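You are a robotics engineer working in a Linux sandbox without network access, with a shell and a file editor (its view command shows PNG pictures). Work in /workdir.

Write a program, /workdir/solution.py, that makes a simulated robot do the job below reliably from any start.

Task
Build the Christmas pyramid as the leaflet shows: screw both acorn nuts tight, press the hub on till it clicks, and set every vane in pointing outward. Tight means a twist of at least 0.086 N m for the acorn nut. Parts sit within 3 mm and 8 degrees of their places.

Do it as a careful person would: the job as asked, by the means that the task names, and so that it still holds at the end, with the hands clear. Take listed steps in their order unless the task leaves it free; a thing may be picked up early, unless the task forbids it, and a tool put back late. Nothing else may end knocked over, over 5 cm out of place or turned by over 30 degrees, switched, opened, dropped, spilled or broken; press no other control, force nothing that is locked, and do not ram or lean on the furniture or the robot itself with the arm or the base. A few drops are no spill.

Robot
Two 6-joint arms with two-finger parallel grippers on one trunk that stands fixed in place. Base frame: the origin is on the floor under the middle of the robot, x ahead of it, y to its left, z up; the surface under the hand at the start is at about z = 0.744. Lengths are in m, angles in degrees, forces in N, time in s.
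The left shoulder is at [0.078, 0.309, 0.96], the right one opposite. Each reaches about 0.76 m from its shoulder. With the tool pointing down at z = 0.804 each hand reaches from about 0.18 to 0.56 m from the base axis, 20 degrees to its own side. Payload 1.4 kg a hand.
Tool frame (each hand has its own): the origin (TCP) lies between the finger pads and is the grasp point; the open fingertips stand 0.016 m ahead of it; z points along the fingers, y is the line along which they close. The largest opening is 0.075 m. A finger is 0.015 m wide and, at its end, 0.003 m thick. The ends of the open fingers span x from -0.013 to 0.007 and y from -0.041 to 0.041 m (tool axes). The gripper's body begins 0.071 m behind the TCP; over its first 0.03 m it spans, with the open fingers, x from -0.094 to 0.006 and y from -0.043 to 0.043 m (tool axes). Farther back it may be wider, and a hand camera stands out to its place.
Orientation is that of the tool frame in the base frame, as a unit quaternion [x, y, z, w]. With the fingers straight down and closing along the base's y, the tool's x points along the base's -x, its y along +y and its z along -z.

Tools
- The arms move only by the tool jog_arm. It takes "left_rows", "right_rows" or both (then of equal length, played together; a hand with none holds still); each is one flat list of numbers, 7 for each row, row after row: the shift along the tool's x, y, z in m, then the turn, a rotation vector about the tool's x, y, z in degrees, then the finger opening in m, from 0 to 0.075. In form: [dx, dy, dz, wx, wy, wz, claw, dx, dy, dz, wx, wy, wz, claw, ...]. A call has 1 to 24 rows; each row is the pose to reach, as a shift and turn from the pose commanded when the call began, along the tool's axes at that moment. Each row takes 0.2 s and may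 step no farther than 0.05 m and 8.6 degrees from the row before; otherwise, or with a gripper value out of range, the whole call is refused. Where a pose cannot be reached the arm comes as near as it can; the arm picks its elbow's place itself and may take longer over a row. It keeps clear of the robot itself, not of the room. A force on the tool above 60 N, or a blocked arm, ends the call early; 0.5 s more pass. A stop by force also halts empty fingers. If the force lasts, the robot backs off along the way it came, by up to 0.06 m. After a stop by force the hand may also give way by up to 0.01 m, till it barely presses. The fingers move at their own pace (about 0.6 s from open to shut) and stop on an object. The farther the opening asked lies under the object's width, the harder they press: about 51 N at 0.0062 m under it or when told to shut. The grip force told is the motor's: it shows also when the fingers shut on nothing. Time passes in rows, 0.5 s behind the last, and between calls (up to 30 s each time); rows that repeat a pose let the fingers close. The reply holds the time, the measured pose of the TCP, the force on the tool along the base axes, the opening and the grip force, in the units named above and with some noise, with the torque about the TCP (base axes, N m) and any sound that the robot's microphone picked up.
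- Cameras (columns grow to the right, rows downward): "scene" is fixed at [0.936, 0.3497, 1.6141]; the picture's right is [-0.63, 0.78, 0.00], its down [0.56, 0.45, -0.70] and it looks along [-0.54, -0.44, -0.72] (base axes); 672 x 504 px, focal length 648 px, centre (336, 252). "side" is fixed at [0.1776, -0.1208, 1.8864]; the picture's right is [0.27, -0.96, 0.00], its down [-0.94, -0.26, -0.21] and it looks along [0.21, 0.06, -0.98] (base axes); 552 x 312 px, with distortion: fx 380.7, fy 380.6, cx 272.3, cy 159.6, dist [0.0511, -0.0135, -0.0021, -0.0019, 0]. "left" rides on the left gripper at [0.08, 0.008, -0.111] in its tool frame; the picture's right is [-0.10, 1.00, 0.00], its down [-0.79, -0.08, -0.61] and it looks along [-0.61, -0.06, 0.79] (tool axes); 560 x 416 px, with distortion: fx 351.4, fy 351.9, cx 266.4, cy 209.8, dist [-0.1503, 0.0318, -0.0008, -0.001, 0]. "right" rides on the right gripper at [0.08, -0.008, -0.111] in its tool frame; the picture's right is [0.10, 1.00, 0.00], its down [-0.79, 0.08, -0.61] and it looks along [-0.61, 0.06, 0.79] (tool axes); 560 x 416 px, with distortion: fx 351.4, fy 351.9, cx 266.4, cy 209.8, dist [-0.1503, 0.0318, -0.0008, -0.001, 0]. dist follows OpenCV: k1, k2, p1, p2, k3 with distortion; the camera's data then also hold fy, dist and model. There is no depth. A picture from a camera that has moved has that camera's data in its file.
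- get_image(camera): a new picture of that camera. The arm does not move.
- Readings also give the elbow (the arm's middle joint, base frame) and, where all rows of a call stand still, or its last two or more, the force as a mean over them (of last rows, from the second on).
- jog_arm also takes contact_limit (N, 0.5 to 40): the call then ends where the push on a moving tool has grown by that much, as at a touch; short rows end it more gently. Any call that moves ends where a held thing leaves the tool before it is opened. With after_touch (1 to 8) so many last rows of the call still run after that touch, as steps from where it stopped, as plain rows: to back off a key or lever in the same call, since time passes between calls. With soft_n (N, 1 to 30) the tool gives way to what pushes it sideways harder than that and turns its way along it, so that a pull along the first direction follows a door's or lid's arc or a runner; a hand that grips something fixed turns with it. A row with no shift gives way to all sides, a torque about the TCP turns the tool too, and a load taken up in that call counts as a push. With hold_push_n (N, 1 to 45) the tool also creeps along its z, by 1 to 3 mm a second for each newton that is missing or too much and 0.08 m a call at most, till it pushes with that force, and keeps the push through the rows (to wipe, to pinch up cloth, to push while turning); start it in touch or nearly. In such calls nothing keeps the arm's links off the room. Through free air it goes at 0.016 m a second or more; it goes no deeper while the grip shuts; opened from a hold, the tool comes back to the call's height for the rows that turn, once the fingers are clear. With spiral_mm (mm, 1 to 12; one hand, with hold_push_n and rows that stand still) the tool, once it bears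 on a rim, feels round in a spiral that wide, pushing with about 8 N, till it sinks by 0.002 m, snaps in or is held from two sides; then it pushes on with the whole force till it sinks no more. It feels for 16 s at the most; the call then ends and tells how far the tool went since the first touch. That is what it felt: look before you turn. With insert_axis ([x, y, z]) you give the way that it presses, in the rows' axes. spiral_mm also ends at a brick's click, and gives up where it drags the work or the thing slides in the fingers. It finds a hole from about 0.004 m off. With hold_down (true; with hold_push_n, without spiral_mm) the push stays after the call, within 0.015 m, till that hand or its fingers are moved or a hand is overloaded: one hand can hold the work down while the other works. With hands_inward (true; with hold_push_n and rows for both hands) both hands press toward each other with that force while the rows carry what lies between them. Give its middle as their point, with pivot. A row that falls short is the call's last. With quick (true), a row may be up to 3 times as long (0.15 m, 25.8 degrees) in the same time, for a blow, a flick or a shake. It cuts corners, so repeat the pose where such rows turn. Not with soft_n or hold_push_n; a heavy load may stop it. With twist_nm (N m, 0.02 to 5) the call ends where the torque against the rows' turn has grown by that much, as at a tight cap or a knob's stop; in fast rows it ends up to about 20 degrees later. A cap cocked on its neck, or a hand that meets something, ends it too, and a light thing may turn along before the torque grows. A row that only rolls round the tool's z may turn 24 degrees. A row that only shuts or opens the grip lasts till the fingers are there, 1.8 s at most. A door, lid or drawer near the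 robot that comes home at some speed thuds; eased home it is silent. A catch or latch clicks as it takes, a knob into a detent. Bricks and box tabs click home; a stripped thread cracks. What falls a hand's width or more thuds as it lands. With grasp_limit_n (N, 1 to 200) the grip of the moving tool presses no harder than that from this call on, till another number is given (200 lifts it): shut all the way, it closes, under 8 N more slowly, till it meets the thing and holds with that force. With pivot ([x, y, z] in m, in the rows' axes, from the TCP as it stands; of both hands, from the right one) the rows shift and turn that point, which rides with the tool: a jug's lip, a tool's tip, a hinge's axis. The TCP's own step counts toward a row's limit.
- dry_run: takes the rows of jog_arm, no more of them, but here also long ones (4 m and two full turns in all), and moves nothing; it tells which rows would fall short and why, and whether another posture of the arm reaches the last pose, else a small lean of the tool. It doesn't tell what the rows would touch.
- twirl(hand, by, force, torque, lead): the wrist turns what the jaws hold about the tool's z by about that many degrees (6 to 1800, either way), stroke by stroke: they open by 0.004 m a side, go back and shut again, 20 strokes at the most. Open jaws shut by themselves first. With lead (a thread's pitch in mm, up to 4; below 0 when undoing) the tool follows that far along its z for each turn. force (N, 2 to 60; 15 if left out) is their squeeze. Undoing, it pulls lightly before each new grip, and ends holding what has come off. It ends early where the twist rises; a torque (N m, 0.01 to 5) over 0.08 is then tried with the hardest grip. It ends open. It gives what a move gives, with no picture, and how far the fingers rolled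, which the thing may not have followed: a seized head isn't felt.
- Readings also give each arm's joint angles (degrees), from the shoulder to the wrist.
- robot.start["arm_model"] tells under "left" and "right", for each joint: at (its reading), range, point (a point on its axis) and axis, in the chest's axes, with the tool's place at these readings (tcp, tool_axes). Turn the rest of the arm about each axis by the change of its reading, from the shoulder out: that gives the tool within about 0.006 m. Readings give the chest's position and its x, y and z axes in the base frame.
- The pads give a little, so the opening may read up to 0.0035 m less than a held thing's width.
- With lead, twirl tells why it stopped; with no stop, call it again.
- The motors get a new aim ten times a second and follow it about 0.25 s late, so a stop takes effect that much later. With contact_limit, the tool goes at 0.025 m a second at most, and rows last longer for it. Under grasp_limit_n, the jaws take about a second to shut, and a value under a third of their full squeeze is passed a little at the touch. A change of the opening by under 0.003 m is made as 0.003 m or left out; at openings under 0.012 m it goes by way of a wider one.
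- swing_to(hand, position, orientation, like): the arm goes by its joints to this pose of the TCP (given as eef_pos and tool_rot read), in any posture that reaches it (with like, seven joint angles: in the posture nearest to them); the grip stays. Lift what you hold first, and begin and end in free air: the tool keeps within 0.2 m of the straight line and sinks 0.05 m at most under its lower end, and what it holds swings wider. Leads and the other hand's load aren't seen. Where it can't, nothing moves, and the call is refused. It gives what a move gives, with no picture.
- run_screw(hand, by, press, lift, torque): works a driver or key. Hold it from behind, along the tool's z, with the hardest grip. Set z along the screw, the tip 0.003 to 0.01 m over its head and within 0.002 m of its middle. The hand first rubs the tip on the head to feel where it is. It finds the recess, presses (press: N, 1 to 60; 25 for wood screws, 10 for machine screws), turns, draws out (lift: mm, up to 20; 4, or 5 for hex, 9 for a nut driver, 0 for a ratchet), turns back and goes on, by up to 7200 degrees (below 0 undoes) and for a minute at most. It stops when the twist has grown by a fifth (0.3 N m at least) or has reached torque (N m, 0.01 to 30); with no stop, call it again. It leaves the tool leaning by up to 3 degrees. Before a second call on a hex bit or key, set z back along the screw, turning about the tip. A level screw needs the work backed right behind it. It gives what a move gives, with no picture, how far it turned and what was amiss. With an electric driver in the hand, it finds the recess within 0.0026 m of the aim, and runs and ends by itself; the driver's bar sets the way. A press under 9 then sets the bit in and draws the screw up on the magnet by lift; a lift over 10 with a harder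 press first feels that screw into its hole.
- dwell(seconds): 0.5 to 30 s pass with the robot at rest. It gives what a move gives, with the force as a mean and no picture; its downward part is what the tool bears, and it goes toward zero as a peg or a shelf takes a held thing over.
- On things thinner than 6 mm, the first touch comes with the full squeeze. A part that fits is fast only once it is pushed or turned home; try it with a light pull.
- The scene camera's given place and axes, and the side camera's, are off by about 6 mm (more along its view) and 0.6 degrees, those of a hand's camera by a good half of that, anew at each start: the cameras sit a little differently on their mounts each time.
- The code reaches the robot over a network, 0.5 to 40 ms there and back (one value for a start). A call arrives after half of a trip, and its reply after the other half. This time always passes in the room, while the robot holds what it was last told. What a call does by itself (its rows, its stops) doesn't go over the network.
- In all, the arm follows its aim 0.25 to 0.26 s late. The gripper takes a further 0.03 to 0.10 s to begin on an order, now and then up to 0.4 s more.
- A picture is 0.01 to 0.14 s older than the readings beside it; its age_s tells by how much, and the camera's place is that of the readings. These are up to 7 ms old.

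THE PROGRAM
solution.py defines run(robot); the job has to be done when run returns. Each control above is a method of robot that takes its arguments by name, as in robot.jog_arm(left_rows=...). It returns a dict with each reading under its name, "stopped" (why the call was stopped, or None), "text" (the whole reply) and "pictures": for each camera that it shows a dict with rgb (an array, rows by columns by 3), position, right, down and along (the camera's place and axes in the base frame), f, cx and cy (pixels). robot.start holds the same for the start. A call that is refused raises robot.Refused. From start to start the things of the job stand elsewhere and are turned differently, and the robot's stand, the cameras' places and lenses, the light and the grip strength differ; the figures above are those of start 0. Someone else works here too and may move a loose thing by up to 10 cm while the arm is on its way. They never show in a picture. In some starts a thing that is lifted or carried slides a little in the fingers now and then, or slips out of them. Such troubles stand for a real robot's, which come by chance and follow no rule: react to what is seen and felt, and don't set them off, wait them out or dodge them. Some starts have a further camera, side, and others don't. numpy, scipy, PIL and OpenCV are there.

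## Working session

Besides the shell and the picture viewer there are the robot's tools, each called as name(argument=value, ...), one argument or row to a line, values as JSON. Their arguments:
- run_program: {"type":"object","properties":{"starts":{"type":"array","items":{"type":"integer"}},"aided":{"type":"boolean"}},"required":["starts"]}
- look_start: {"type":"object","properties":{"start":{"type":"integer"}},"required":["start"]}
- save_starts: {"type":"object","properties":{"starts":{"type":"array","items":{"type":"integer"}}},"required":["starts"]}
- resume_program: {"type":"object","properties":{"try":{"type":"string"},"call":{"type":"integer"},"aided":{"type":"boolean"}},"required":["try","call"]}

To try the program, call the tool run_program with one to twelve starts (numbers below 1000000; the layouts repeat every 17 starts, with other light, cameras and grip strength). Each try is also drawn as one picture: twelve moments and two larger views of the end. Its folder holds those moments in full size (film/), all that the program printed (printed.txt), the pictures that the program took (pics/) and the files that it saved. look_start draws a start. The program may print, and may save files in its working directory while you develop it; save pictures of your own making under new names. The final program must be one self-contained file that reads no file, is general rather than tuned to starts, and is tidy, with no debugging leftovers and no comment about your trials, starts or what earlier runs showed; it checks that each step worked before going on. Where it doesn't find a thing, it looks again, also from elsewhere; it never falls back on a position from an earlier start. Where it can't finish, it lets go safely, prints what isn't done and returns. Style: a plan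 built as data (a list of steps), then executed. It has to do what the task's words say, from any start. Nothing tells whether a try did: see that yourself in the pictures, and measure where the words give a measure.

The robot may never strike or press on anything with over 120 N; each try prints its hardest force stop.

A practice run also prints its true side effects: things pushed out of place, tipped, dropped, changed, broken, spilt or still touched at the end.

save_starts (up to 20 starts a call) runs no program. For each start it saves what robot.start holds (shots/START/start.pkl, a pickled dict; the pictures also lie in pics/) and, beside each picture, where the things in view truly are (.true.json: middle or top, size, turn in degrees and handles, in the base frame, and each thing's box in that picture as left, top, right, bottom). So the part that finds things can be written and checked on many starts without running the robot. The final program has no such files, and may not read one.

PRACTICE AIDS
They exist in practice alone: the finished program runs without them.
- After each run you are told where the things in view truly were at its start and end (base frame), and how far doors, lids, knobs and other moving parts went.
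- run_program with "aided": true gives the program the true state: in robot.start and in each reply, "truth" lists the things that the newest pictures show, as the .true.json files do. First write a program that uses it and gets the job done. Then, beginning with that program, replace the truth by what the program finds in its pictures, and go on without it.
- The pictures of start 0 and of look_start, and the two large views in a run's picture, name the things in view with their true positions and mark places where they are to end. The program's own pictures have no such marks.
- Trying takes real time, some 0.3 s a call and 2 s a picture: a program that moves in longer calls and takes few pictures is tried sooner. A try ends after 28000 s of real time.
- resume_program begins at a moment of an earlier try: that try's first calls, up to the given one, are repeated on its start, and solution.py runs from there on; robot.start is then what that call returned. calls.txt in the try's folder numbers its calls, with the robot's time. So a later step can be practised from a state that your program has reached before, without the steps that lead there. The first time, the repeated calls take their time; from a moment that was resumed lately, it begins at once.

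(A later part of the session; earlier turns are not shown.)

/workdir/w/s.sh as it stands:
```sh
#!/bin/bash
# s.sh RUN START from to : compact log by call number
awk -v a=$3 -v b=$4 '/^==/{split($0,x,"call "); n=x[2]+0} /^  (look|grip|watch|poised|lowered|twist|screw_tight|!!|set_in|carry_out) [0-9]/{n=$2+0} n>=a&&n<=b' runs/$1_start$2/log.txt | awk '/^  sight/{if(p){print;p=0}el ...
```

```bash
cd /workdir; awk '/^==/{split($0,x,"call "); n=x[2]+0} /^  (look|grip|watch|poised|lowered) [0-9]/{n=$2+0} n>=838&&n<=950' runs/034_start36/log.txt | sed -E 's/ g [0-9].*//; s/ +/ /g; s/\[ /[/g' | grep -E "look|poised|lowered|watch" | cut -c1-90; cat w/ov.py; ls runs/034_start36 | grep -E "^o0(85|86|92|93)"
```

```text
 look 838 l q 0.74 [-0. -0.6 -0. 0. 0.2 -0. ] base [0.1 0.6 -0.1] 
 look 843 r q 0.74 [0.6 -0. 0. -0.2 0.3 -0.1] base [-0.1 0.5 -0. ] 
 watch 851 2 angle 91 dist 333
 look 852 l q 0.77 [1.6 0.8 -1.8 0.3 0.9 -0.3] base [-0.3 -0.4 -0.2] 
 look 853 r q 0.72 [1.2 0.4 -0.6 0.1 -0.4 0.1] base [0. 0. 0.] 
 poised 856 [-0.2 -0.4 -3. -0.3 0.2 0.1]
 lowered 859 False [1.4 0.4 11.4 0.5 -0.3 0. ] w 6.0
 look 861 l q 0.77 [-0.1 -0.3 -0. 0. 0. 0. ] base [-0.1 -0.1 -0.1] 
 look 862 r q 0.69 [-0.1 0.4 -0. 0.1 0.1 0.1] base [0. 0. 0.] 
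 poised 864 [-0.3 0.3 3.7 0.1 -0.1 0.1]
 lowered 867 True [1.2 0.1 0.4 0.2 -0.8 0.3] w 6.0
 look 868 l q 0.78 [-0. -0.2 0. 0. 0. 0. ] base [-0.2 -0.1 -0. ] 
 look 869 r q 0.67 [1. 0.3 0.1 0. 0.1 0.2] base [-0.7 0. -0. ] 
 look 871 l q 0.77 [-0.1 -0.1 -0.1 0. 0. 0. ] base [0.4 -0.1 0. ] 
 look 872 r q 0.53 [0. 0.1 -0.5 -0. -0.2 -0. ] base [0. 0. 0.] 
 poised 874 [-0.3 -0.3 -3.4 -0.4 0.3 -0. ]
 lowered 877 False [2. -0.1 12.9 0.5 -0.4 -0.1] w 6.0
 look 879 l q 0.77 [0. -0.1 0. 0. -0. 0. ] base [0.1 -0.1 0. ] 
 look 880 r q 0.71 [-0.2 0.4 -0.3 0. 0.1 0.1] base [0. 0. 0.] 
 poised 882 [0.1 -0.3 -1.8 -0.2 0.1 0. ]
 lowered 885 False [0.2 1.5 13.1 0.5 -0.3 0.2] w 6.0
 look 887 l q 0.78 [0. -0.1 0. 0. -0. 0. ] base [-0. -0.1 0. ] 
 look 888 r q 0.59 [-0.4 -0.4 -0.5 -0.2 0.1 0.1] base [0. 0. 0.] 
 poised 890 [0.1 -0.3 -1.7 -0.2 0.1 0.1]
 lowered 893 True [1.9 0.5 -2.6 0. -0.5 0.1] w 6.0
 look 894 l q 0.78 [0. -0. 0. -0. 0. -0.] base [0. -0. -0.] 
 look 895 r q 0.73 [-0.6 0.1 0.8 0.2 0.2 -0.1] base [-0.9 -6.6 -0.7] 
 look 899 l q 0.77 [0. -0.2 0. 0. -0. 0. ] base [0.9 6.5 0.7] 
 look 900 r q 0.65 [0.9 -0.8 -0.8 -0.1 0. -0. ] base [-0.5 0.2 0. ] 
 look 904 l q 0.76 [0.2 0.3 -0.3 -0.1 -0. -0. ] base [0.1 0.1 -0. ] 
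 look 912 l q 0.74 [0.6 1.2 0.2 0.1 0.3 -0. ] base [1.4 -0.9 -0.5] 
 look 915 r q 0.78 [-0.4 0.4 1.6 0. -0.1 -0.3] base [0. 0. 0.] 
 watch 922 2 angle 93 dist 337
 look 923 l q 0.75 [0.3 -0. 0.3 -0.1 -0.3 0.2] base [-0.3 0.2 0.3] 
 look 924 r q 0.72 [-1.8 0.8 0. -0. -0. 0.1] base [0.5 -0.3 -0.1] 
 poised 927 [-0.3 -0.2 -1.3 -0.1 0.3 -0.1]
 lowered 930 False [2.9 1.9 14.2 1. -1.1 0. ] w 6.0
 look 932 l q 0.75 [-0.3 0.1 -0.2 -0. -0.1 0. ] base [-0.4 0.3 0.2] 
 look 933 r q 0.62 [-0.2 0.3 -0.5 -0.1 0. 0. ] base [0.3 -0.1 -0.1] 
 poised 935 [0.1 -0.2 -0.9 -0.1 0.1 0.1]
 lowered 938 False [3.6 2.2 13.7 0.7 -0.9 0.1] w 6.0
 look 940 l q 0.75 [-0. 0.1 0.1 -0. 0. 0. ] base [-0.6 0.3 0.2] 
 look 941 r q 0.74 [1.9 -0.4 0.5 0.2 0. 0.1] base [-1. 0.4 0.2] 
 poised 943 [0.6 -0.1 1.8 0.2 0.1 0. ]
 lowered 947 True [2.4 1.3 0. 0.1 -0.1 0.1] w 6.0
 look 948 l q 0.74 [-0.1 0.1 0. -0. -0. 0. ] base [0.9 -0.3 -0.3] 
 look 949 r q 0.74 [0. 0. 0.5 -0.1 -0. 0. ] base [-0.3 -0.1 0. ] 
import sys,glob,cv2,numpy as np
d=sorted(glob.glob('/workdir/runs/%03d_start%s'%(int(sys.argv[1].split('.')[0]),sys.argv[1].split('.')[1] if '.' in sys.argv[1] else '*')))[0]
cols=int(sys.argv[2]); W=int(sys.argv[3]); ims=[]
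for n in sys.argv[4:]:
    n,*c=n.split(':')
    for f in sorted(glob.glob(d+'/o%04d*.jpg'%int(n))):
        im=cv2.imread(f)
        if c: x,y,r=map(int,c); im=im[max(y-r*3//4,0):y+r*3//4,max(x-r,0):x+r]
        im=cv2.resize(im,(W,W*3//4),interpolation=cv2.INTER_AREA if im.shape[1]>W else cv2.INTER_CUBIC); cv2.putText(im,f[len(d)+2:-4],(4,16),0,.55,(0,255,255),2); ims.append(im)
while len(ims)%cols: ims.append(ims[0]*0)
cv2.imwrite('/workdir/w/a.png',np.vstack([np.hstack(ims[k:k+cols]) for k in range(0,len(ims),cols)]))
o0852.jpg
o0853.jpg
o0861.jpg
o0862.jpg
o0868.jpg
o0869.jpg
o0923.jpg
o0924.jpg
o0932.jpg
o0933.jpg
```

```bash
cd /workdir; python w/ov.py 34.36 2 840 852 853 923 924
```

```text
(no output)
```

View /workdir/w/a.png

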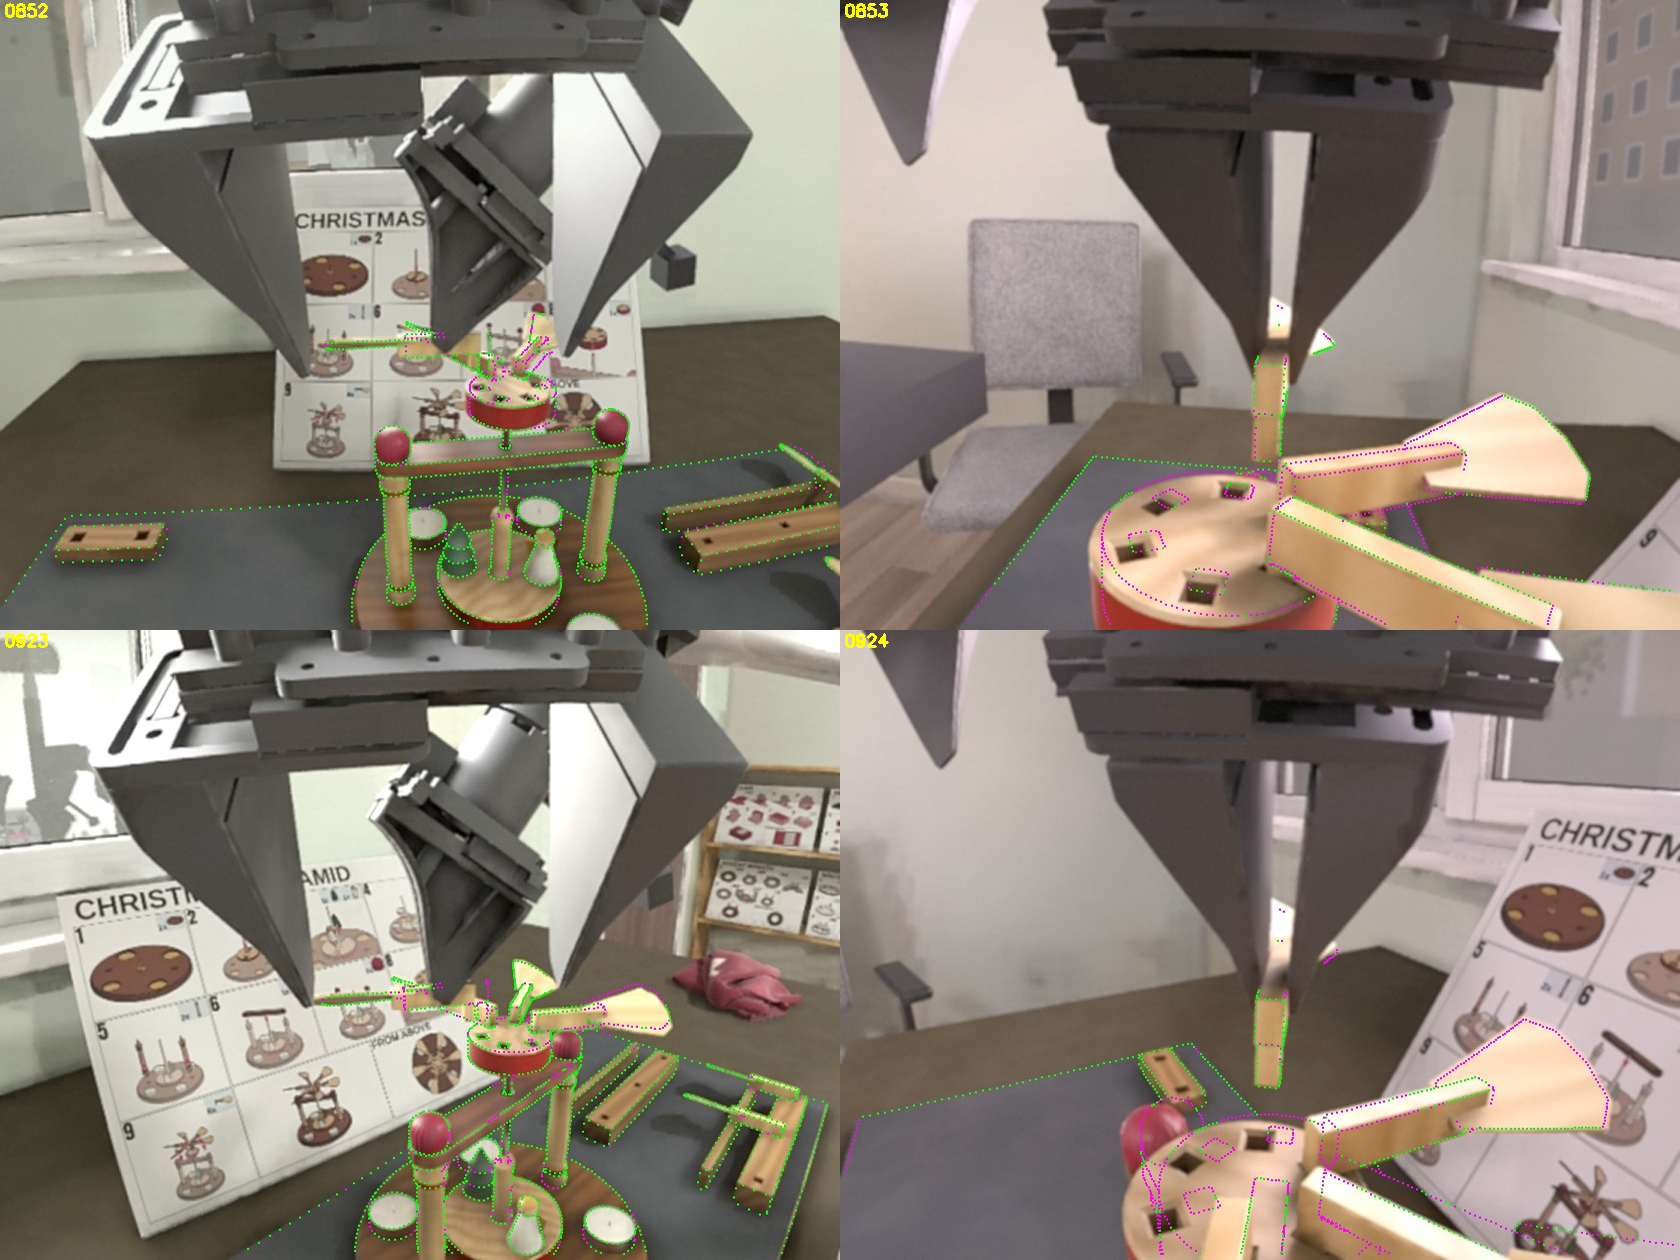

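```bash
cd /workdir; sed -n 1,235p src/40_vision.py
```

```text
# ---------------------------------------------------------------------------
# Seeing: shapes are laid over the edges in a picture.
# ---------------------------------------------------------------------------

class Node:
    """A pose with its covariance, fixed to a parent or to the room."""

    def __init__(self, local, cov=None, parent=None, shape=None, name=""):
        self.local, self.parent, self.shape, self.name = local, parent, shape, name
        self.cov = np.zeros((6, 6)) if cov is None else cov
        self.margin = -0.3 * MM

    @property
    def pose(self):
        return self.local if self.parent is None else self.parent.pose @ self.local

    @property
    def position(self):
        return self.pose[:3, 3]

    @property
    def axis(self):
        return self.pose[:3, 2]

    @property
    def middle(self):
        return apply(self.pose, self.shape.centre)

    def rides_on(self, other):
        return self is other or (self.parent is not None and self.parent.rides_on(other))

    def fix_to(self, parent):
        self.local = self.pose if parent is None else inverse(parent.pose) @ self.pose
        self.parent = parent


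class View:
    """One picture and the node of the camera that took it."""

    BINS = 12

    def __init__(self, picture, camera, blockers=()):
        self.camera, self.blockers = camera, list(blockers)
        self.rgb = np.asarray(picture["rgb"], np.float32)
        self.size = np.array(self.rgb.shape[1::-1])
        self.focal = np.array([picture["f"], picture.get("fy", picture["f"])], float)
        self.centre = np.array([picture["cx"], picture["cy"]], float) - 0.5
        self.lens = np.asarray(picture.get("dist", np.zeros(5)), float)
        red, green, blue = np.moveaxis(self.rgb, -1, 0)
        channels = np.dstack([(red + 2 * green + blue) / 4, red - green, (red + green) / 2 - blue])
        self.channels = cv2.GaussianBlur(channels, (0, 0), 0.6)
        self._find_edges(cv2.GaussianBlur(channels, (0, 0), 1.0))

    def _find_edges(self, channels):
        gx, gy = (cv2.Sobel(channels, cv2.CV_32F, *order, scale=1 / 8) for order in ((1, 0), (0, 1)))
        xx, xy, yy = (np.sum(a * b, axis=2) for a, b in ((gx, gx), (gx, gy), (gy, gy)))
        strength = np.sqrt((xx + yy + np.hypot(xx - yy, 2 * xy)) / 2)
        angle = np.arctan2(2 * xy, xx - yy) / 2
        self.noise = max(float(np.percentile(strength, 35)), 0.5)
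        v, u = np.indices(strength.shape, np.float32)
        ahead, behind = (cv2.remap(strength, u + s * np.cos(angle), v + s * np.sin(angle), cv2.INTER_LINEAR)
                         for s in (1, -1))
        ridge = (strength >= ahead) & (strength > behind) & (strength > 1.0 + 2.2 * self.noise)
        offset = ((ahead - behind)[ridge] / (2 * (2 * strength - ahead - behind)[ridge] + 1e-6))
        self.edge_angle = angle[ridge]
        self.edge_cell = np.argwhere(ridge)
        self.edge_pixel = self.edge_cell[:, ::-1] + offset[:, None] * np.c_[np.cos(angle[ridge]), np.sin(angle[ridge])]
        self.edge_weight = strength[ridge] / (strength[ridge] + 2.5)
        self._nearest = None

    @property
    def nearest(self):
        """For each direction and pixel, the number of the nearest edge point that runs that way."""
        if self._nearest is None:
            self._nearest = np.zeros((self.BINS,) + self.rgb.shape[:2], np.int32)
            for k in range(self.BINS):
                chosen = np.flatnonzero(np.abs(wrapped(self.edge_angle - k * np.pi / self.BINS, np.pi)) < 19 * DEG)
                if len(chosen):
                    empty = np.ones(self.rgb.shape[:2], np.uint8)
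                    empty[tuple(self.edge_cell[chosen].T)] = 0
                    labels = cv2.distanceTransformWithLabels(empty, cv2.DIST_L2, 5, labelType=cv2.DIST_LABEL_PIXEL)[1]
                    self._nearest[k] = chosen[np.clip(labels - 1, 0, len(chosen) - 1)]
        return self._nearest

    def pixels(self, points):
        """Where points appear, and whether that is inside the picture."""
        seen = apply(inverse(self.camera.pose), points)
        flat = np.clip(seen[..., :2] / np.maximum(seen[..., 2:], 1e-3), -2, 2)
        x, y = flat[..., 0], flat[..., 1]
        k1, k2, p1, p2, k3 = self.lens
        r2 = x * x + y * y
        gain = 1 + r2 * (k1 + r2 * (k2 + r2 * k3))
        bent = np.stack([x * gain + 2 * p1 * x * y + p2 * (r2 + 2 * x * x),
                         y * gain + 2 * p2 * x * y + p1 * (r2 + 2 * y * y)], axis=-1)
        pixels = bent * self.focal + self.centre
        inside = (seen[..., 2] > 0.03) & (r2 < 1.8) & np.all((pixels > 3) & (pixels < self.size - 4), axis=-1)
        return pixels, inside

    def rays(self, pixels):
        matrix = np.array([[self.focal[0], 0, self.centre[0]], [0, self.focal[1], self.centre[1]], [0, 0, 1]])
        flat = cv2.undistortPoints(np.asarray(pixels, float).reshape(-1, 1, 2), matrix, self.lens)[:, 0]
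        return unit(np.c_[flat, np.ones(len(flat))]) @ self.camera.pose[:3, :3].T

    def visible(self, points, blockers):
        result = self.pixels(points)[1]
        for node in blockers:
            if result.any():
                back = inverse(node.pose)
                result[result] = ~node.shape.blocks(apply(back, self.camera.position),
                                                    apply(back, points[result]), node.margin)
        return result

    def painted(self, paint):
        """How much each pixel looks red, or green (0 to 1)."""
        logs = np.log(cv2.GaussianBlur(self.rgb, (0, 0), 1.2) + 8)
        cast = np.median(logs[::4, ::4] - logs[::4, ::4, 1:2], axis=(0, 1))
        red, green, blue = np.moveaxis(logs - 0.7 * cast, -1, 0)
        if paint == "red":
            return np.clip((red - green - np.maximum(green - blue, 0) - 0.25) / 0.25, 0, 1)
        return np.clip((green - np.maximum(red, blue - 0.05) - 0.04) / 0.12, 0, 1)

    def ringed(self, mask, radius, level):
        """How fully each pixel is ringed by edges, at a radius measured on the given level."""
        chosen = mask[tuple(self.edge_cell.T)] > 0
        pixels, angles, height = self.edge_pixel[chosen], self.edge_angle[chosen], self.camera.position[2] - level
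        maps = np.zeros((self.size[1] // 4 + 1, self.size[0] // 4 + 1, 3))
        if chosen.any():
            rays = self.rays(pixels)
            points = self.camera.position + rays * height / -rays[:, 2:]
            along = np.cross(np.cross(rays, self.rays(pixels + np.c_[-np.sin(angles), np.cos(angles)])), Z)
            terms = np.c_[np.ones(len(angles)), np.cos(2 * angles), np.sin(2 * angles)] * self.edge_weight[chosen, None] ** 3
            for side in (-radius, radius):
                votes, inside = self.pixels(points + side * unit(np.cross(along, Z)))
                np.add.at(maps, tuple(votes[inside, ::-1].T.astype(int) // 4), terms[inside])
        size = radius * self.focal[0] / height
        maps = cv2.resize(cv2.GaussianBlur(maps, (0, 0), size / 13), None, fx=4, fy=4)
        return (maps[..., 0] - norm(maps[..., 1:])) * size / 50

    def matches(self, points, tangents, width):
        """How near edges in the room come to edges in the picture that run their way (0 to 1)."""
        pixels, inside = self.pixels(points)
        across = heading(self.pixels(points + 1e-4 * tangents)[0] - pixels) + np.pi / 2
        cell = np.clip(np.round(pixels).astype(int), 0, self.size - 1)
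        edge = self.nearest[np.round(across / np.pi * self.BINS).astype(int) % self.BINS, cell[..., 1], cell[..., 0]]
        return inside * self.edge_weight[edge] / (1 + (norm(self.edge_pixel[edge] - pixels) / width) ** 2 / 3) ** 2

    def crossings(self, pixels, normals, reach=5):
        """Offsets along the normals, and weights, of the clearest edges near each pixel."""
        steps = np.arange(-reach - 1, reach + 1.1, 0.5)
        along = np.c_[-normals[:, 1], normals[:, 0]]
        profile = 0
        for side in (-1.5, -0.5, 0.5, 1.5):
            grid = ((pixels + side * along)[:, None] + normals[:, None] * steps[:, None]).astype(np.float32)
            profile = profile + cv2.remap(self.channels, grid, None, cv2.INTER_CUBIC, borderMode=cv2.BORDER_REPLICATE) / 4
        slope = norm(profile[:, 2:] - profile[:, :-2])
        before, here, after = slope[:, :-2], slope[:, 1:-1], slope[:, 2:]
        around = cv2.dilate(slope, np.ones((1, 13), np.uint8))[:, 1:-1]
        peak = (here >= before) & (here > after) & (here > 0.22 * around)
        excess = np.maximum(here - 2.2 * self.noise, 0) * peak
        weights = excess / (excess + 2.0)
        offsets = steps[2:-2] + np.clip(0.25 * (after - before) / (2 * here - before - after + 1e-6), -0.3, 0.3)
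        best = np.argsort(-weights, axis=1)[:, :3]
        return np.take_along_axis(offsets, best, 1), np.take_along_axis(weights, best, 1)


class Outline:
    """The edge points of one thing that one view should show."""

    def __init__(self, view, thing, blockers, spacing=3.0):
        self.view, self.thing = view, thing
        eye = apply(inverse(thing.pose), view.camera.position)
        spacing *= max(1.0, (thing.shape.radius / 0.09) ** 0.6)
        points, tangents = thing.shape.edges(eye, spacing * norm(eye - thing.shape.centre) / view.focal[0])
        keep = view.visible(apply(thing.pose, points), [thing])
        self.whole = len(points) - np.sum(view.pixels(apply(thing.pose, points))[1] & ~keep)
        keep[keep] = view.visible(apply(thing.pose, points[keep]), [b for b in blockers + view.blockers if b is not thing])
        self.points, self.tangents = points[keep], tangents[keep]

    def projected(self, free=()):
        """Pixels, edge normals, and how the pixels move with a twist of each free node."""
        view, where = self.view, self.thing.pose
        points = apply(where, self.points)
        probes = view.pixels(points + np.vstack([np.zeros(3), np.eye(3) * 1e-5])[:, None])[0]
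        gradient = np.moveaxis(probes[1:] - probes[0], 0, 2) / 1e-5
        along = unit(np.einsum("nij,nj->ni", gradient, self.tangents @ where[:3, :3].T))
        motion = np.zeros((len(points), 2, 6 * len(free)))
        for k, node in enumerate(free):
            sign = int(self.thing.rides_on(node)) - int(view.camera.rides_on(node))
            if sign:
                axes = sign * (np.eye(3) if node.parent is None else node.parent.pose[:3, :3])
                motion[:, :, 6 * k:6 * k + 3] = gradient @ axes
                motion[:, :, 6 * k + 3:6 * k + 6] = np.cross((points - node.position)[:, None], gradient) @ axes
        return probes[0], np.c_[-along[:, 1], along[:, 0]], motion

    def support(self, tolerance=1.0):
        """For each point, how well an edge in the picture bears it out (0 to 1)."""
        if not len(self.points):
            return np.zeros(0)
        pixels, normals, _ = self.projected()
        offsets, weights = self.view.crossings(pixels, normals, reach=3)
        return np.max(weights * np.exp(-0.5 * (offsets / tolerance) ** 2), axis=1)


class Fit:
    """Moves free nodes, as far as their covariances allow, till the things' outlines lie on edges."""

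    EDGE_SIGMA, SLACK, CHANCE = 1.3, 0.5, 0.35

    def __init__(self, views, things, free, blockers):
        self.views, self.things, self.free, self.blockers = views, things, free, blockers
        self.priors = [node.local for node in free]
        self.roots = np.zeros((6 * len(free),) * 2)
        for k, node in enumerate(free):
            values, vectors = np.linalg.eigh(node.cov)
            self.roots[6 * k:6 * k + 6, 6 * k:6 * k + 6] = vectors * np.sqrt(np.maximum(values, 0))
        self.state = np.zeros(6 * len(free))
        self.information = np.eye(len(self.state))
        self.count, self.quality, self.outlines = 0, 0.0, []

    def place(self, state):
        self.state = state
        for node, prior, twist in zip(self.free, self.priors, (self.roots @ state).reshape(-1, 6)):
            node.local = nudged(prior, twist)

    def undo(self):
        self.place(0 * self.state)

    def trace(self):
        outlines = (Outline(view, thing, self.blockers) for view in self.views for thing in self.things)
        self.outlines = [outline for outline in outlines if len(outline.points) > 2]
        return bool(self.outlines)

    def search(self, tries=60, width=6.0):
```

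```bash
cd /workdir; sed -n 235,312p src/40_vision.py; X="look\|sight\|still_there" w/s.sh 034 42 1000 1130 | head -70
```

```text
    def search(self, tries=60, width=6.0):
        """Coarse stage: pulls many starts onto the nearest edges and keeps the best."""
        if not self.trace():
            return self
        rng = np.random.default_rng(0)
        states = self.state + rng.normal(size=(tries, len(self.state))) * np.linspace(0, 1.7, tries)[:, None] ** 0.5
        stride = 1 + sum(len(outline.points) for outline in self.outlines) // 400
        groups = []
        for outline in self.outlines:
            pixels, normals, motion = (a[::stride] for a in outline.projected(self.free))
            bins = np.round(heading(normals) / np.pi * View.BINS).astype(int) % View.BINS
            groups.append((outline.view, pixels, normals, motion @ self.roots, bins))
        slopes = np.vstack([np.einsum("ni,nik->nk", group[2], group[3]) for group in groups])
        for sigma in np.r_[np.geomspace(width, 1.2, 8), 1.2]:
            gaps, weights = [], []
            for view, pixels, normals, motion, bins in groups:
                moved = pixels + np.moveaxis(motion @ (states - self.state).T, 2, 0)
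                cell = np.clip(np.round(moved).astype(int), 0, view.size - 1)
                edge = view.nearest[bins, cell[..., 1], cell[..., 0]]
                offset = view.edge_pixel[edge] - moved
                gaps.append(np.sum(offset * normals, axis=2))
                miss = (0.7 * gaps[-1] ** 2 + 0.3 * np.sum(offset ** 2, axis=2)) / sigma ** 2
                weights.append(view.edge_weight[edge] / (1 + miss / 3) ** 2)
            gaps, weights = np.hstack(gaps), np.hstack(weights)
            scores = weights.sum(axis=1) * stride - 0.6 * np.sum(states ** 2, axis=1)
            weights = weights * stride / (sigma * self.EDGE_SIGMA) ** 2
            matrices = (slopes.T * weights[:, None]) @ slopes + np.eye(len(self.state))
            states = states + np.linalg.solve(matrices, ((weights * gaps) @ slopes - states)[..., None])[..., 0]
        self.place(states[np.argmax(scores)])
        return self

    def refine(self, widths=(1.5, 0.9)):
        """Fine stage: weighted least squares on edges found across the outlines.

        Blur, glare and play put each outline a little off, so each may also shift and swell by itself.
        """
        self.count, self.quality = 0, 0.0
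        for width in widths:
            if not self.trace():
                return self
            slopes, slacks, crossings = [], [], []
            for outline in self.outlines:
                pixels, normals, motion = outline.projected(self.free)
                spokes = pixels - pixels.mean(axis=0)
                slopes.append(np.einsum("ni,nik->nk", normals, motion) @ self.roots)
                slacks.append(self.SLACK * np.c_[normals, np.sum(normals * spokes, axis=1) / norm(spokes).mean()])
                crossings.append(outline.view.crossings(pixels, normals))
            slopes, (offsets, strengths) = np.c_[np.vstack(slopes), block_diag(*slacks)], np.hstack(crossings)
            state = start = np.r_[self.state, np.zeros(3 * len(slacks))]
            for sigma in np.geomspace(width, 0.7, 6):
                gaps = offsets - (slopes @ (state - start))[:, None]
                likely = strengths * np.exp(-0.5 * (gaps / sigma) ** 2)
                shares = likely / (likely.sum(axis=1, keepdims=True) + 0.25) / self.EDGE_SIGMA ** 2
                self.information = (slopes.T * shares.sum(axis=1)) @ slopes + np.eye(len(state))
                state = state + np.linalg.solve(self.information, np.sum(shares * gaps, axis=1) @ slopes - state)
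            self.place(state[:len(self.state)])
            self.count = len(gaps)
            self.quality = float(np.mean(np.max(strengths * np.exp(-0.5 * gaps ** 2), axis=1)))
        return self

    @property
    def evidence(self):
        """How many more edge points are borne out than chance would give."""
        return (self.quality - self.CHANCE) * self.count

    def covariance(self, node):
        roots = self.roots[6 * self.free.index(node):][:6]
        return roots @ np.linalg.inv(self.information)[:len(self.state), :len(self.state)] @ roots.T

    def support(self, host):
        """Mean support and number of the visible edge points of a thing and of what rides on it."""
        values = np.concatenate([o.support() for o in self.outlines if o.thing.rides_on(host)] + [np.zeros(0)])
        return values.sum() / max(len(values), 1), len(values)


def camera_pose(picture):
    axes = np.array([picture["right"], picture["down"], picture["along"]], float).T
    return pose(Rotation.from_matrix(axes).as_matrix(), picture["position"])
 follow hub [-0.7 2.2 1. 0.6 -0.1 0.1] [0.4 1. 148.]
== set in vane attempt 0 call 1000 t 1809
 choose take vane L pose 0 grip 0 yaw 0 lean -164 cost inf
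 choose turn_rotor vane R pose 0 grip 1 yaw 0 lean 35 cost 1.3
 follow hub [-1. -0.4 0.3 0.6 0.6 0] [-0.6 0.7 148.3]
 grip 1006 [1.5 -0.6 -2.2 0.1 0 -0.1] w 5.9
 follow hub [-0.8 -1.5 1.5 -0.2 -0.4 0.8] [-1.4 -0.8 149.8]
 choose take vane R pose 0 grip 1 yaw 0 lean 35 cost 4.9
 pick vane q 0.84 155 [-0.1 0 0 0 0 0.1]
 grip 1016 [-1.3 0.2 1.4 -0.1 0 0] w 6.3
 watch 1020 2 angle 92 dist 270
 follow hub [1.1 2.2 -2.4 -1.6 0 -1.6] [-0.2 1.4 147.4]
 poised 1024 [0.3 0.1 -1. 0 0 0]
 lowered 1029 True [-0.9 -1.1 -0.1 -0.2 0 0] w 5.9
 follow hub [0.8 -1.5 -0.4 -0.5 -0.9 1.3] [0.6 0 147.1]
 sits [-0.1 0.2 0.4 0.4 0.8 -1.3]
 follow hub [-0.1 0.6 0 -0.1 0.6 -0.2] [0.5 0.6 147.]
== set in vane attempt 0 call 1035 t 1896
 choose take vane L pose 0 grip 0 yaw 0 lean -164 cost inf
 choose turn_rotor vane R pose 0 grip 1 yaw 180 lean 28 cost 1.0
 follow hub [-0.9 -0.6 1.4 0 1.8 0] [-0.4 -0.1 148.4]
 grip 1041 [0.6 -0.4 0.6 0.1 -0.1 -0.2] w 6.6
 follow hub [-0.6 -0.8 -0.7 1.5 -1.3 0] [-1. -0.9 147.8]
 choose take vane R pose 1 grip 1 yaw 0 lean 35 cost 4.9
 pick vane q 0.83 154 [-0.1 -0.1 0 0 -0.1 0.1]
 grip 1051 [-0.7 0.2 1.3 -0.1 0.1 -0.2] w 5.9
 watch 1055 2 angle 91 dist 268
 follow hub [-0.4 0.7 -0.5 -2.2 0.4 59.] [-1.4 -0.2 147.3]
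set in vane: the vane cannot be set down as it is held
 put_down [-145. -340 10] [0 0 1.]
 watch 1062 2 angle 79 dist 332
 poised 1065 [-0.1 0.3 -0.6 -0.1 -0.2 0]
 lowered 1068 True [-0.5 0.2 -0.3 0 0 0] w 5.9
 sits [1.8 0 -0.4 0.4 -0.6 0.5]
== set in vane attempt 1 call 1072 t 1997
 choose take vane L pose 0 grip 0 yaw 0 lean -164 cost inf
 choose turn_rotor vane R pose 0 grip 1 yaw 180 lean 35 cost 1.2
 follow hub [1.2 -0.8 0.6 1. 0 -50.1] [-0.2 -1. 147.9]
 grip 1081 [-0.5 0.3 -0.3 0.1 -0.1 0.2] w 6.6
 follow hub [-0.4 -0.1 1.3 0.4 0.2 37.7] [-0.5 -1.1 149.2]
 choose take vane R pose 1 grip 1 yaw 0 lean 28 cost 3.9
 pick vane q 0.86 147 [0.1 -0.1 0 -0.4 0 0.2]
 grip 1090 [-0.3 0.1 1.1 -0.1 -0.2 0.1] w 5.9
 watch 1095 2 angle 65 dist 326
 follow hub [-0.6 1.2 -2.4 0.7 -1.1 -0.4] [-1.2 0.1 146.8]
 poised 1099 [0.1 0.3 -2.1 -0.1 0.2 0.2]
 lowered 1102 True [0.7 0.3 -0.1 -0.1 -0.2 0.2] w 5.9
 follow hub [-0.3 -0.3 0.2 -0.6 -0.5 59.5] [-1.5 -0.2 147.]
 SITS NOT [12.1 -12.9 -0.1 -0.9 -1.1 -59.4]
 follow hub [1.2 0.1 0.1 0.4 0.3 -59.7] [-0.2 -0.1 147.1]
 poised 1108 [0.2 0.2 -1.9 0 0.4 -0.1]
 lowered 1111 True [-0.6 -0.7 -0.6 0 -0.1 0] w 5.9
 follow hub [-0.2 0.1 0.2 0 0 59.9] [-0.4 -0.1 147.3]
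 SITS NOT [12.8 -13.2 -0.1 -0.4 -0.4 -59.7]
 follow hub [-0.7 -0.6 -0.1 -0.9 -0.8 -0.4] [-1.2 -0.7 147.2]
set in vane: the vane cannot be set down as it is held
 put_down [-145. -340 10] [0 0.01 1.]
 watch 1122 2 angle 78 dist 332
 poised 1127 [-0.3 0.1 -0.2 0 0 0]
 lowered 1130 True [0 -0.2 -0.5 -0.1 -0.1 0] w 5.9
```

```bash
cd /workdir; for s in 34 35 36 37 39 40 42 43 46 47; do echo "## $s"; awk '/^==/{split($0,x,"call "); n=x[2]+0} /^  (look|grip|watch|poised|lowered) [0-9]/{n=$2+0} /follow (hub|carousel)/{s=$0; gsub(/[\[\]]/," ",s); split(s,a," "); if(a[8]>6||a[8]<-6) printf "%s@%d:%d ", substr(a[2],1,1), n, a[8]} END{print ""}' runs/034_start$s/log.txt | cut -c1-420; done; X="look\|sight\|still_there" w/s.sh 034 35 960 1060 | head -60
```

```text
## 34
h@1263:119 h@1266:-120 h@1395:119 h@1398:-119 h@1406:119 h@1409:-119 h@1418:119 h@1421:-120 
## 35
c@152:11 h@786:-61 h@789:60 h@797:-60 h@800:60 h@806:-60 h@809:60 h@817:-60 h@820:60 h@829:-60 h@832:60 h@838:-60 h@841:60 h@849:-60 h@852:60 h@858:-60 h@879:57 h@887:71 h@930:-59 h@933:59 h@939:-60 h@942:59 h@948:-60 h@951:60 h@958:-60 h@961:60 h@969:-60 h@972:60 h@990:-60 h@993:60 h@1033:-59 h@1051:-11 h@1069:59 h@1081:-120 
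## 36
h@814:59 h@817:-60 h@824:60 h@827:-60 h@869:59 h@872:-61 h@949:61 h@975:-71 h@983:-61 h@1099:59 h@1107:-59 h@1121:59 h@1124:-59 h@1132:59 h@1140:-59 h@1151:59 h@1181:-58 h@1195:60 h@1203:-59 h@1216:59 h@1219:-60 h@1228:59 h@1231:-60 h@1239:59 h@1280:-60 h@1291:119 h@1322:-120 h@1350:60 h@1358:-59 h@1363:60 h@1368:-59 h@1373:59 h@1378:-59 h@1383:59 h@1424:-60 h@1435:59 h@1443:-59 h@1448:59 h@1453:-59 h@1458:59 h@1463:
## 37
h@692:-60 h@695:60 
## 39
c@134:9 
## 40
h@845:61 h@848:-60 h@855:60 h@858:-60 h@864:59 h@867:-60 h@876:60 h@879:-60 h@888:60 h@891:-60 h@901:60 h@904:-60 h@911:60 h@914:-61 h@925:61 h@966:-57 h@982:60 h@985:-60 h@991:60 h@994:-60 h@1113:60 h@1137:-61 h@1157:-58 h@1178:58 h@1186:-51 h@1199:-59 h@1222:59 h@1230:46 h@1235:-60 h@1262:-59 h@1286:118 h@1303:-59 h@1315:-59 
## 42
h@923:-60 h@926:60 h@934:-59 h@937:60 h@945:-60 h@948:60 h@1057:59 h@1077:-50 h@1084:37 h@1104:59 h@1107:-59 h@1113:59 h@1139:-59 h@1145:27 h@1157:59 h@1181:-59 h@1203:59 h@1246:-60 h@1257:-59 h@1260:59 h@1267:-59 
## 43
c@89:-41 c@194:-13 h@835:63 h@838:-62 h@898:-58 h@922:83 h@931:72 h@944:-59 h@1032:-59 h@1035:59 h@1055:-59 h@1058:60 h@1065:-59 h@1068:59 h@1075:-59 h@1078:59 h@1087:-60 h@1090:58 h@1140:-60 h@1143:59 h@1151:-60 h@1154:60 h@1161:-58 h@1192:59 h@1205:-119 h@1233:133 h@1291:-41 h@1298:58 h@1335:-59 h@1345:59 
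## 46
c@636:-21 c@648:19 h@719:60 h@722:-60 h@728:60 h@731:-60 h@737:60 h@740:-60 h@746:60 h@749:-60 h@858:-59 h@861:59 h@869:-59 h@872:59 h@880:-60 h@883:59 h@890:-60 h@893:59 h@1010:-59 h@1015:58 h@1026:-60 h@1034:59 h@1047:-59 h@1055:58 h@1091:-59 h@1099:59 h@1110:-60 h@1118:59 h@1132:-59 h@1168:59 h@1183:-60 h@1191:59 h@1196:-59 h@1201:59 h@1214:-59 h@1279:59 h@1284:-58 h@1289:58 h@1302:-59 h@1305:179 h@1328:-120 h@135
## 47
c@126:-16 h@755:6 
 follow hub [-0.3 1.1 -0.9 2.6 0.4 60] [0.3 -0.9 147.]
 poised 963 [0 0 0.5 0 -0.1 0.1]
 lowered 967 True [2.9 2.2 0.9 0.8 -0.9 0] w 6.3
 follow hub [0.1 -1.6 0.9 -2.6 -0.4 -60.5] [0.4 -2.5 147.9]
 SITS NOT [-8.4 16.4 -0.8 -0.6 1.1 60.5]
 follow hub [-0.5 1.5 -1.2 2.3 0.3 60.3] [-0.1 -1. 146.7]
 poised 977 [0.4 -0.7 -0.7 -0.1 0.1 0]
 lowered 980 False [2.9 1.2 13.1 0.7 -1. 0] w 6.3
 follow hub [0 -0.1 -0.2 0.2 -0.2 -0.3] [-0.1 -1.1 146.5]
 poised 985 [-0.6 -0.1 -1.5 0 0.1 0.1]
 lowered 988 True [2.9 1.5 0.6 0.5 -0.8 0] w 6.3
 follow hub [0.9 -1.4 1.3 -2.4 0.3 -60.4] [0.8 -2.4 147.9]
 SITS NOT [-8.3 16.4 -1. -0.4 1.2 60.4]
 follow hub [-0.9 1.4 -1.4 2.8 -0.3 60.4] [-0.1 -1.1 146.4]
 poised 996 [0.3 0.1 0.9 0 -0.1 0]
 lowered 999 True [2.2 1.2 1.3 0.5 -0.8 0] w 6.3
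 follow hub [1.2 -1.9 -0.5 1.1 -1.1 -0.3] [1.1 -3. 145.9]
 sits [-0.1 0.3 1.9 0.2 -2.2 0.3]
 follow hub [-1.6 2.5 0.4 0.1 0.7 0.1] [-0.6 -0.6 146.2]
== set in vane attempt 0 call 1005 t 2223
 choose take vane L pose 0 grip 0 yaw 0 lean -164 cost inf
 choose turn_rotor vane R pose 0 grip 1 yaw 180 lean 21 cost 1.0
 follow hub [0.3 1.7 1.9 -2.5 0.3 -0.3] [-0.3 1.2 148.1]
 grip 1011 [-0.5 0.3 -0.1 0 0.2 0.1] w 6.5
 follow hub [-0.2 -0.9 -0.4 0.6 0 -0.1] [-0.5 0.2 147.7]
 choose take vane R pose 0 grip 1 yaw 0 lean 21 cost 2.6
 pick vane q 0.90 142 [0.1 0 0 0 0 0]
 grip 1020 [1.1 0.2 0.9 0 -0.3 0.1] w 6.1
 watch 1024 2 angle 79 dist 264
 follow hub [-0.4 0.2 -1.4 1.1 -1.9 -0.1] [-0.8 0.5 146.3]
 poised 1028 [0 0.1 2.5 0.1 -0.3 0]
 lowered 1031 True [0.7 0.8 0.8 0.3 -0.4 0] w 6.3
 follow hub [-0.5 0.4 0.4 0.5 2.4 -59.8] [-1.4 0.9 146.8]
 SITS NOT [9.5 16.4 -0.3 1.3 0.9 60.3]
 follow hub [0.7 0.6 0.9 0.9 -0.2 0.3] [-0.6 1.4 147.7]
set in vane: the vane cannot be set down as it is held
 put_down [5. -340 10] [0 0 1.]
 watch 1039 1 angle 65 dist 144
 poised 1042 [0.3 -0.4 0.4 -0.1 -0.1 0]
 lowered 1045 True [1. -0.4 -0.5 -0.1 -0.2 0] w 6.3
 sits [0.4 -0.2 1. -0.5 1.3 -0.5]
== set in vane attempt 1 call 1048 t 2339
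 choose take vane L pose 0 grip 0 yaw 0 lean -164 cost inf
 choose turn_rotor vane R pose 0 grip 1 yaw 180 lean 21 cost 1.0
 follow hub [1. -0.1 1. -1.4 1.9 -11.7] [0.4 1.3 148.7]
 grip 1054 [-0.5 0 -0.2 -0.1 0 0.1] w 6.5
 follow hub [0 -1. -0.4 0.4 -0.8 -0.5] [0.4 0.3 148.3]
 choose take vane R pose 0 grip 1 yaw 0 lean 21 cost 2.7
 pick vane q 0.89 174 [0.3 0 -0.1 0.2 0.1 -1.1]
```

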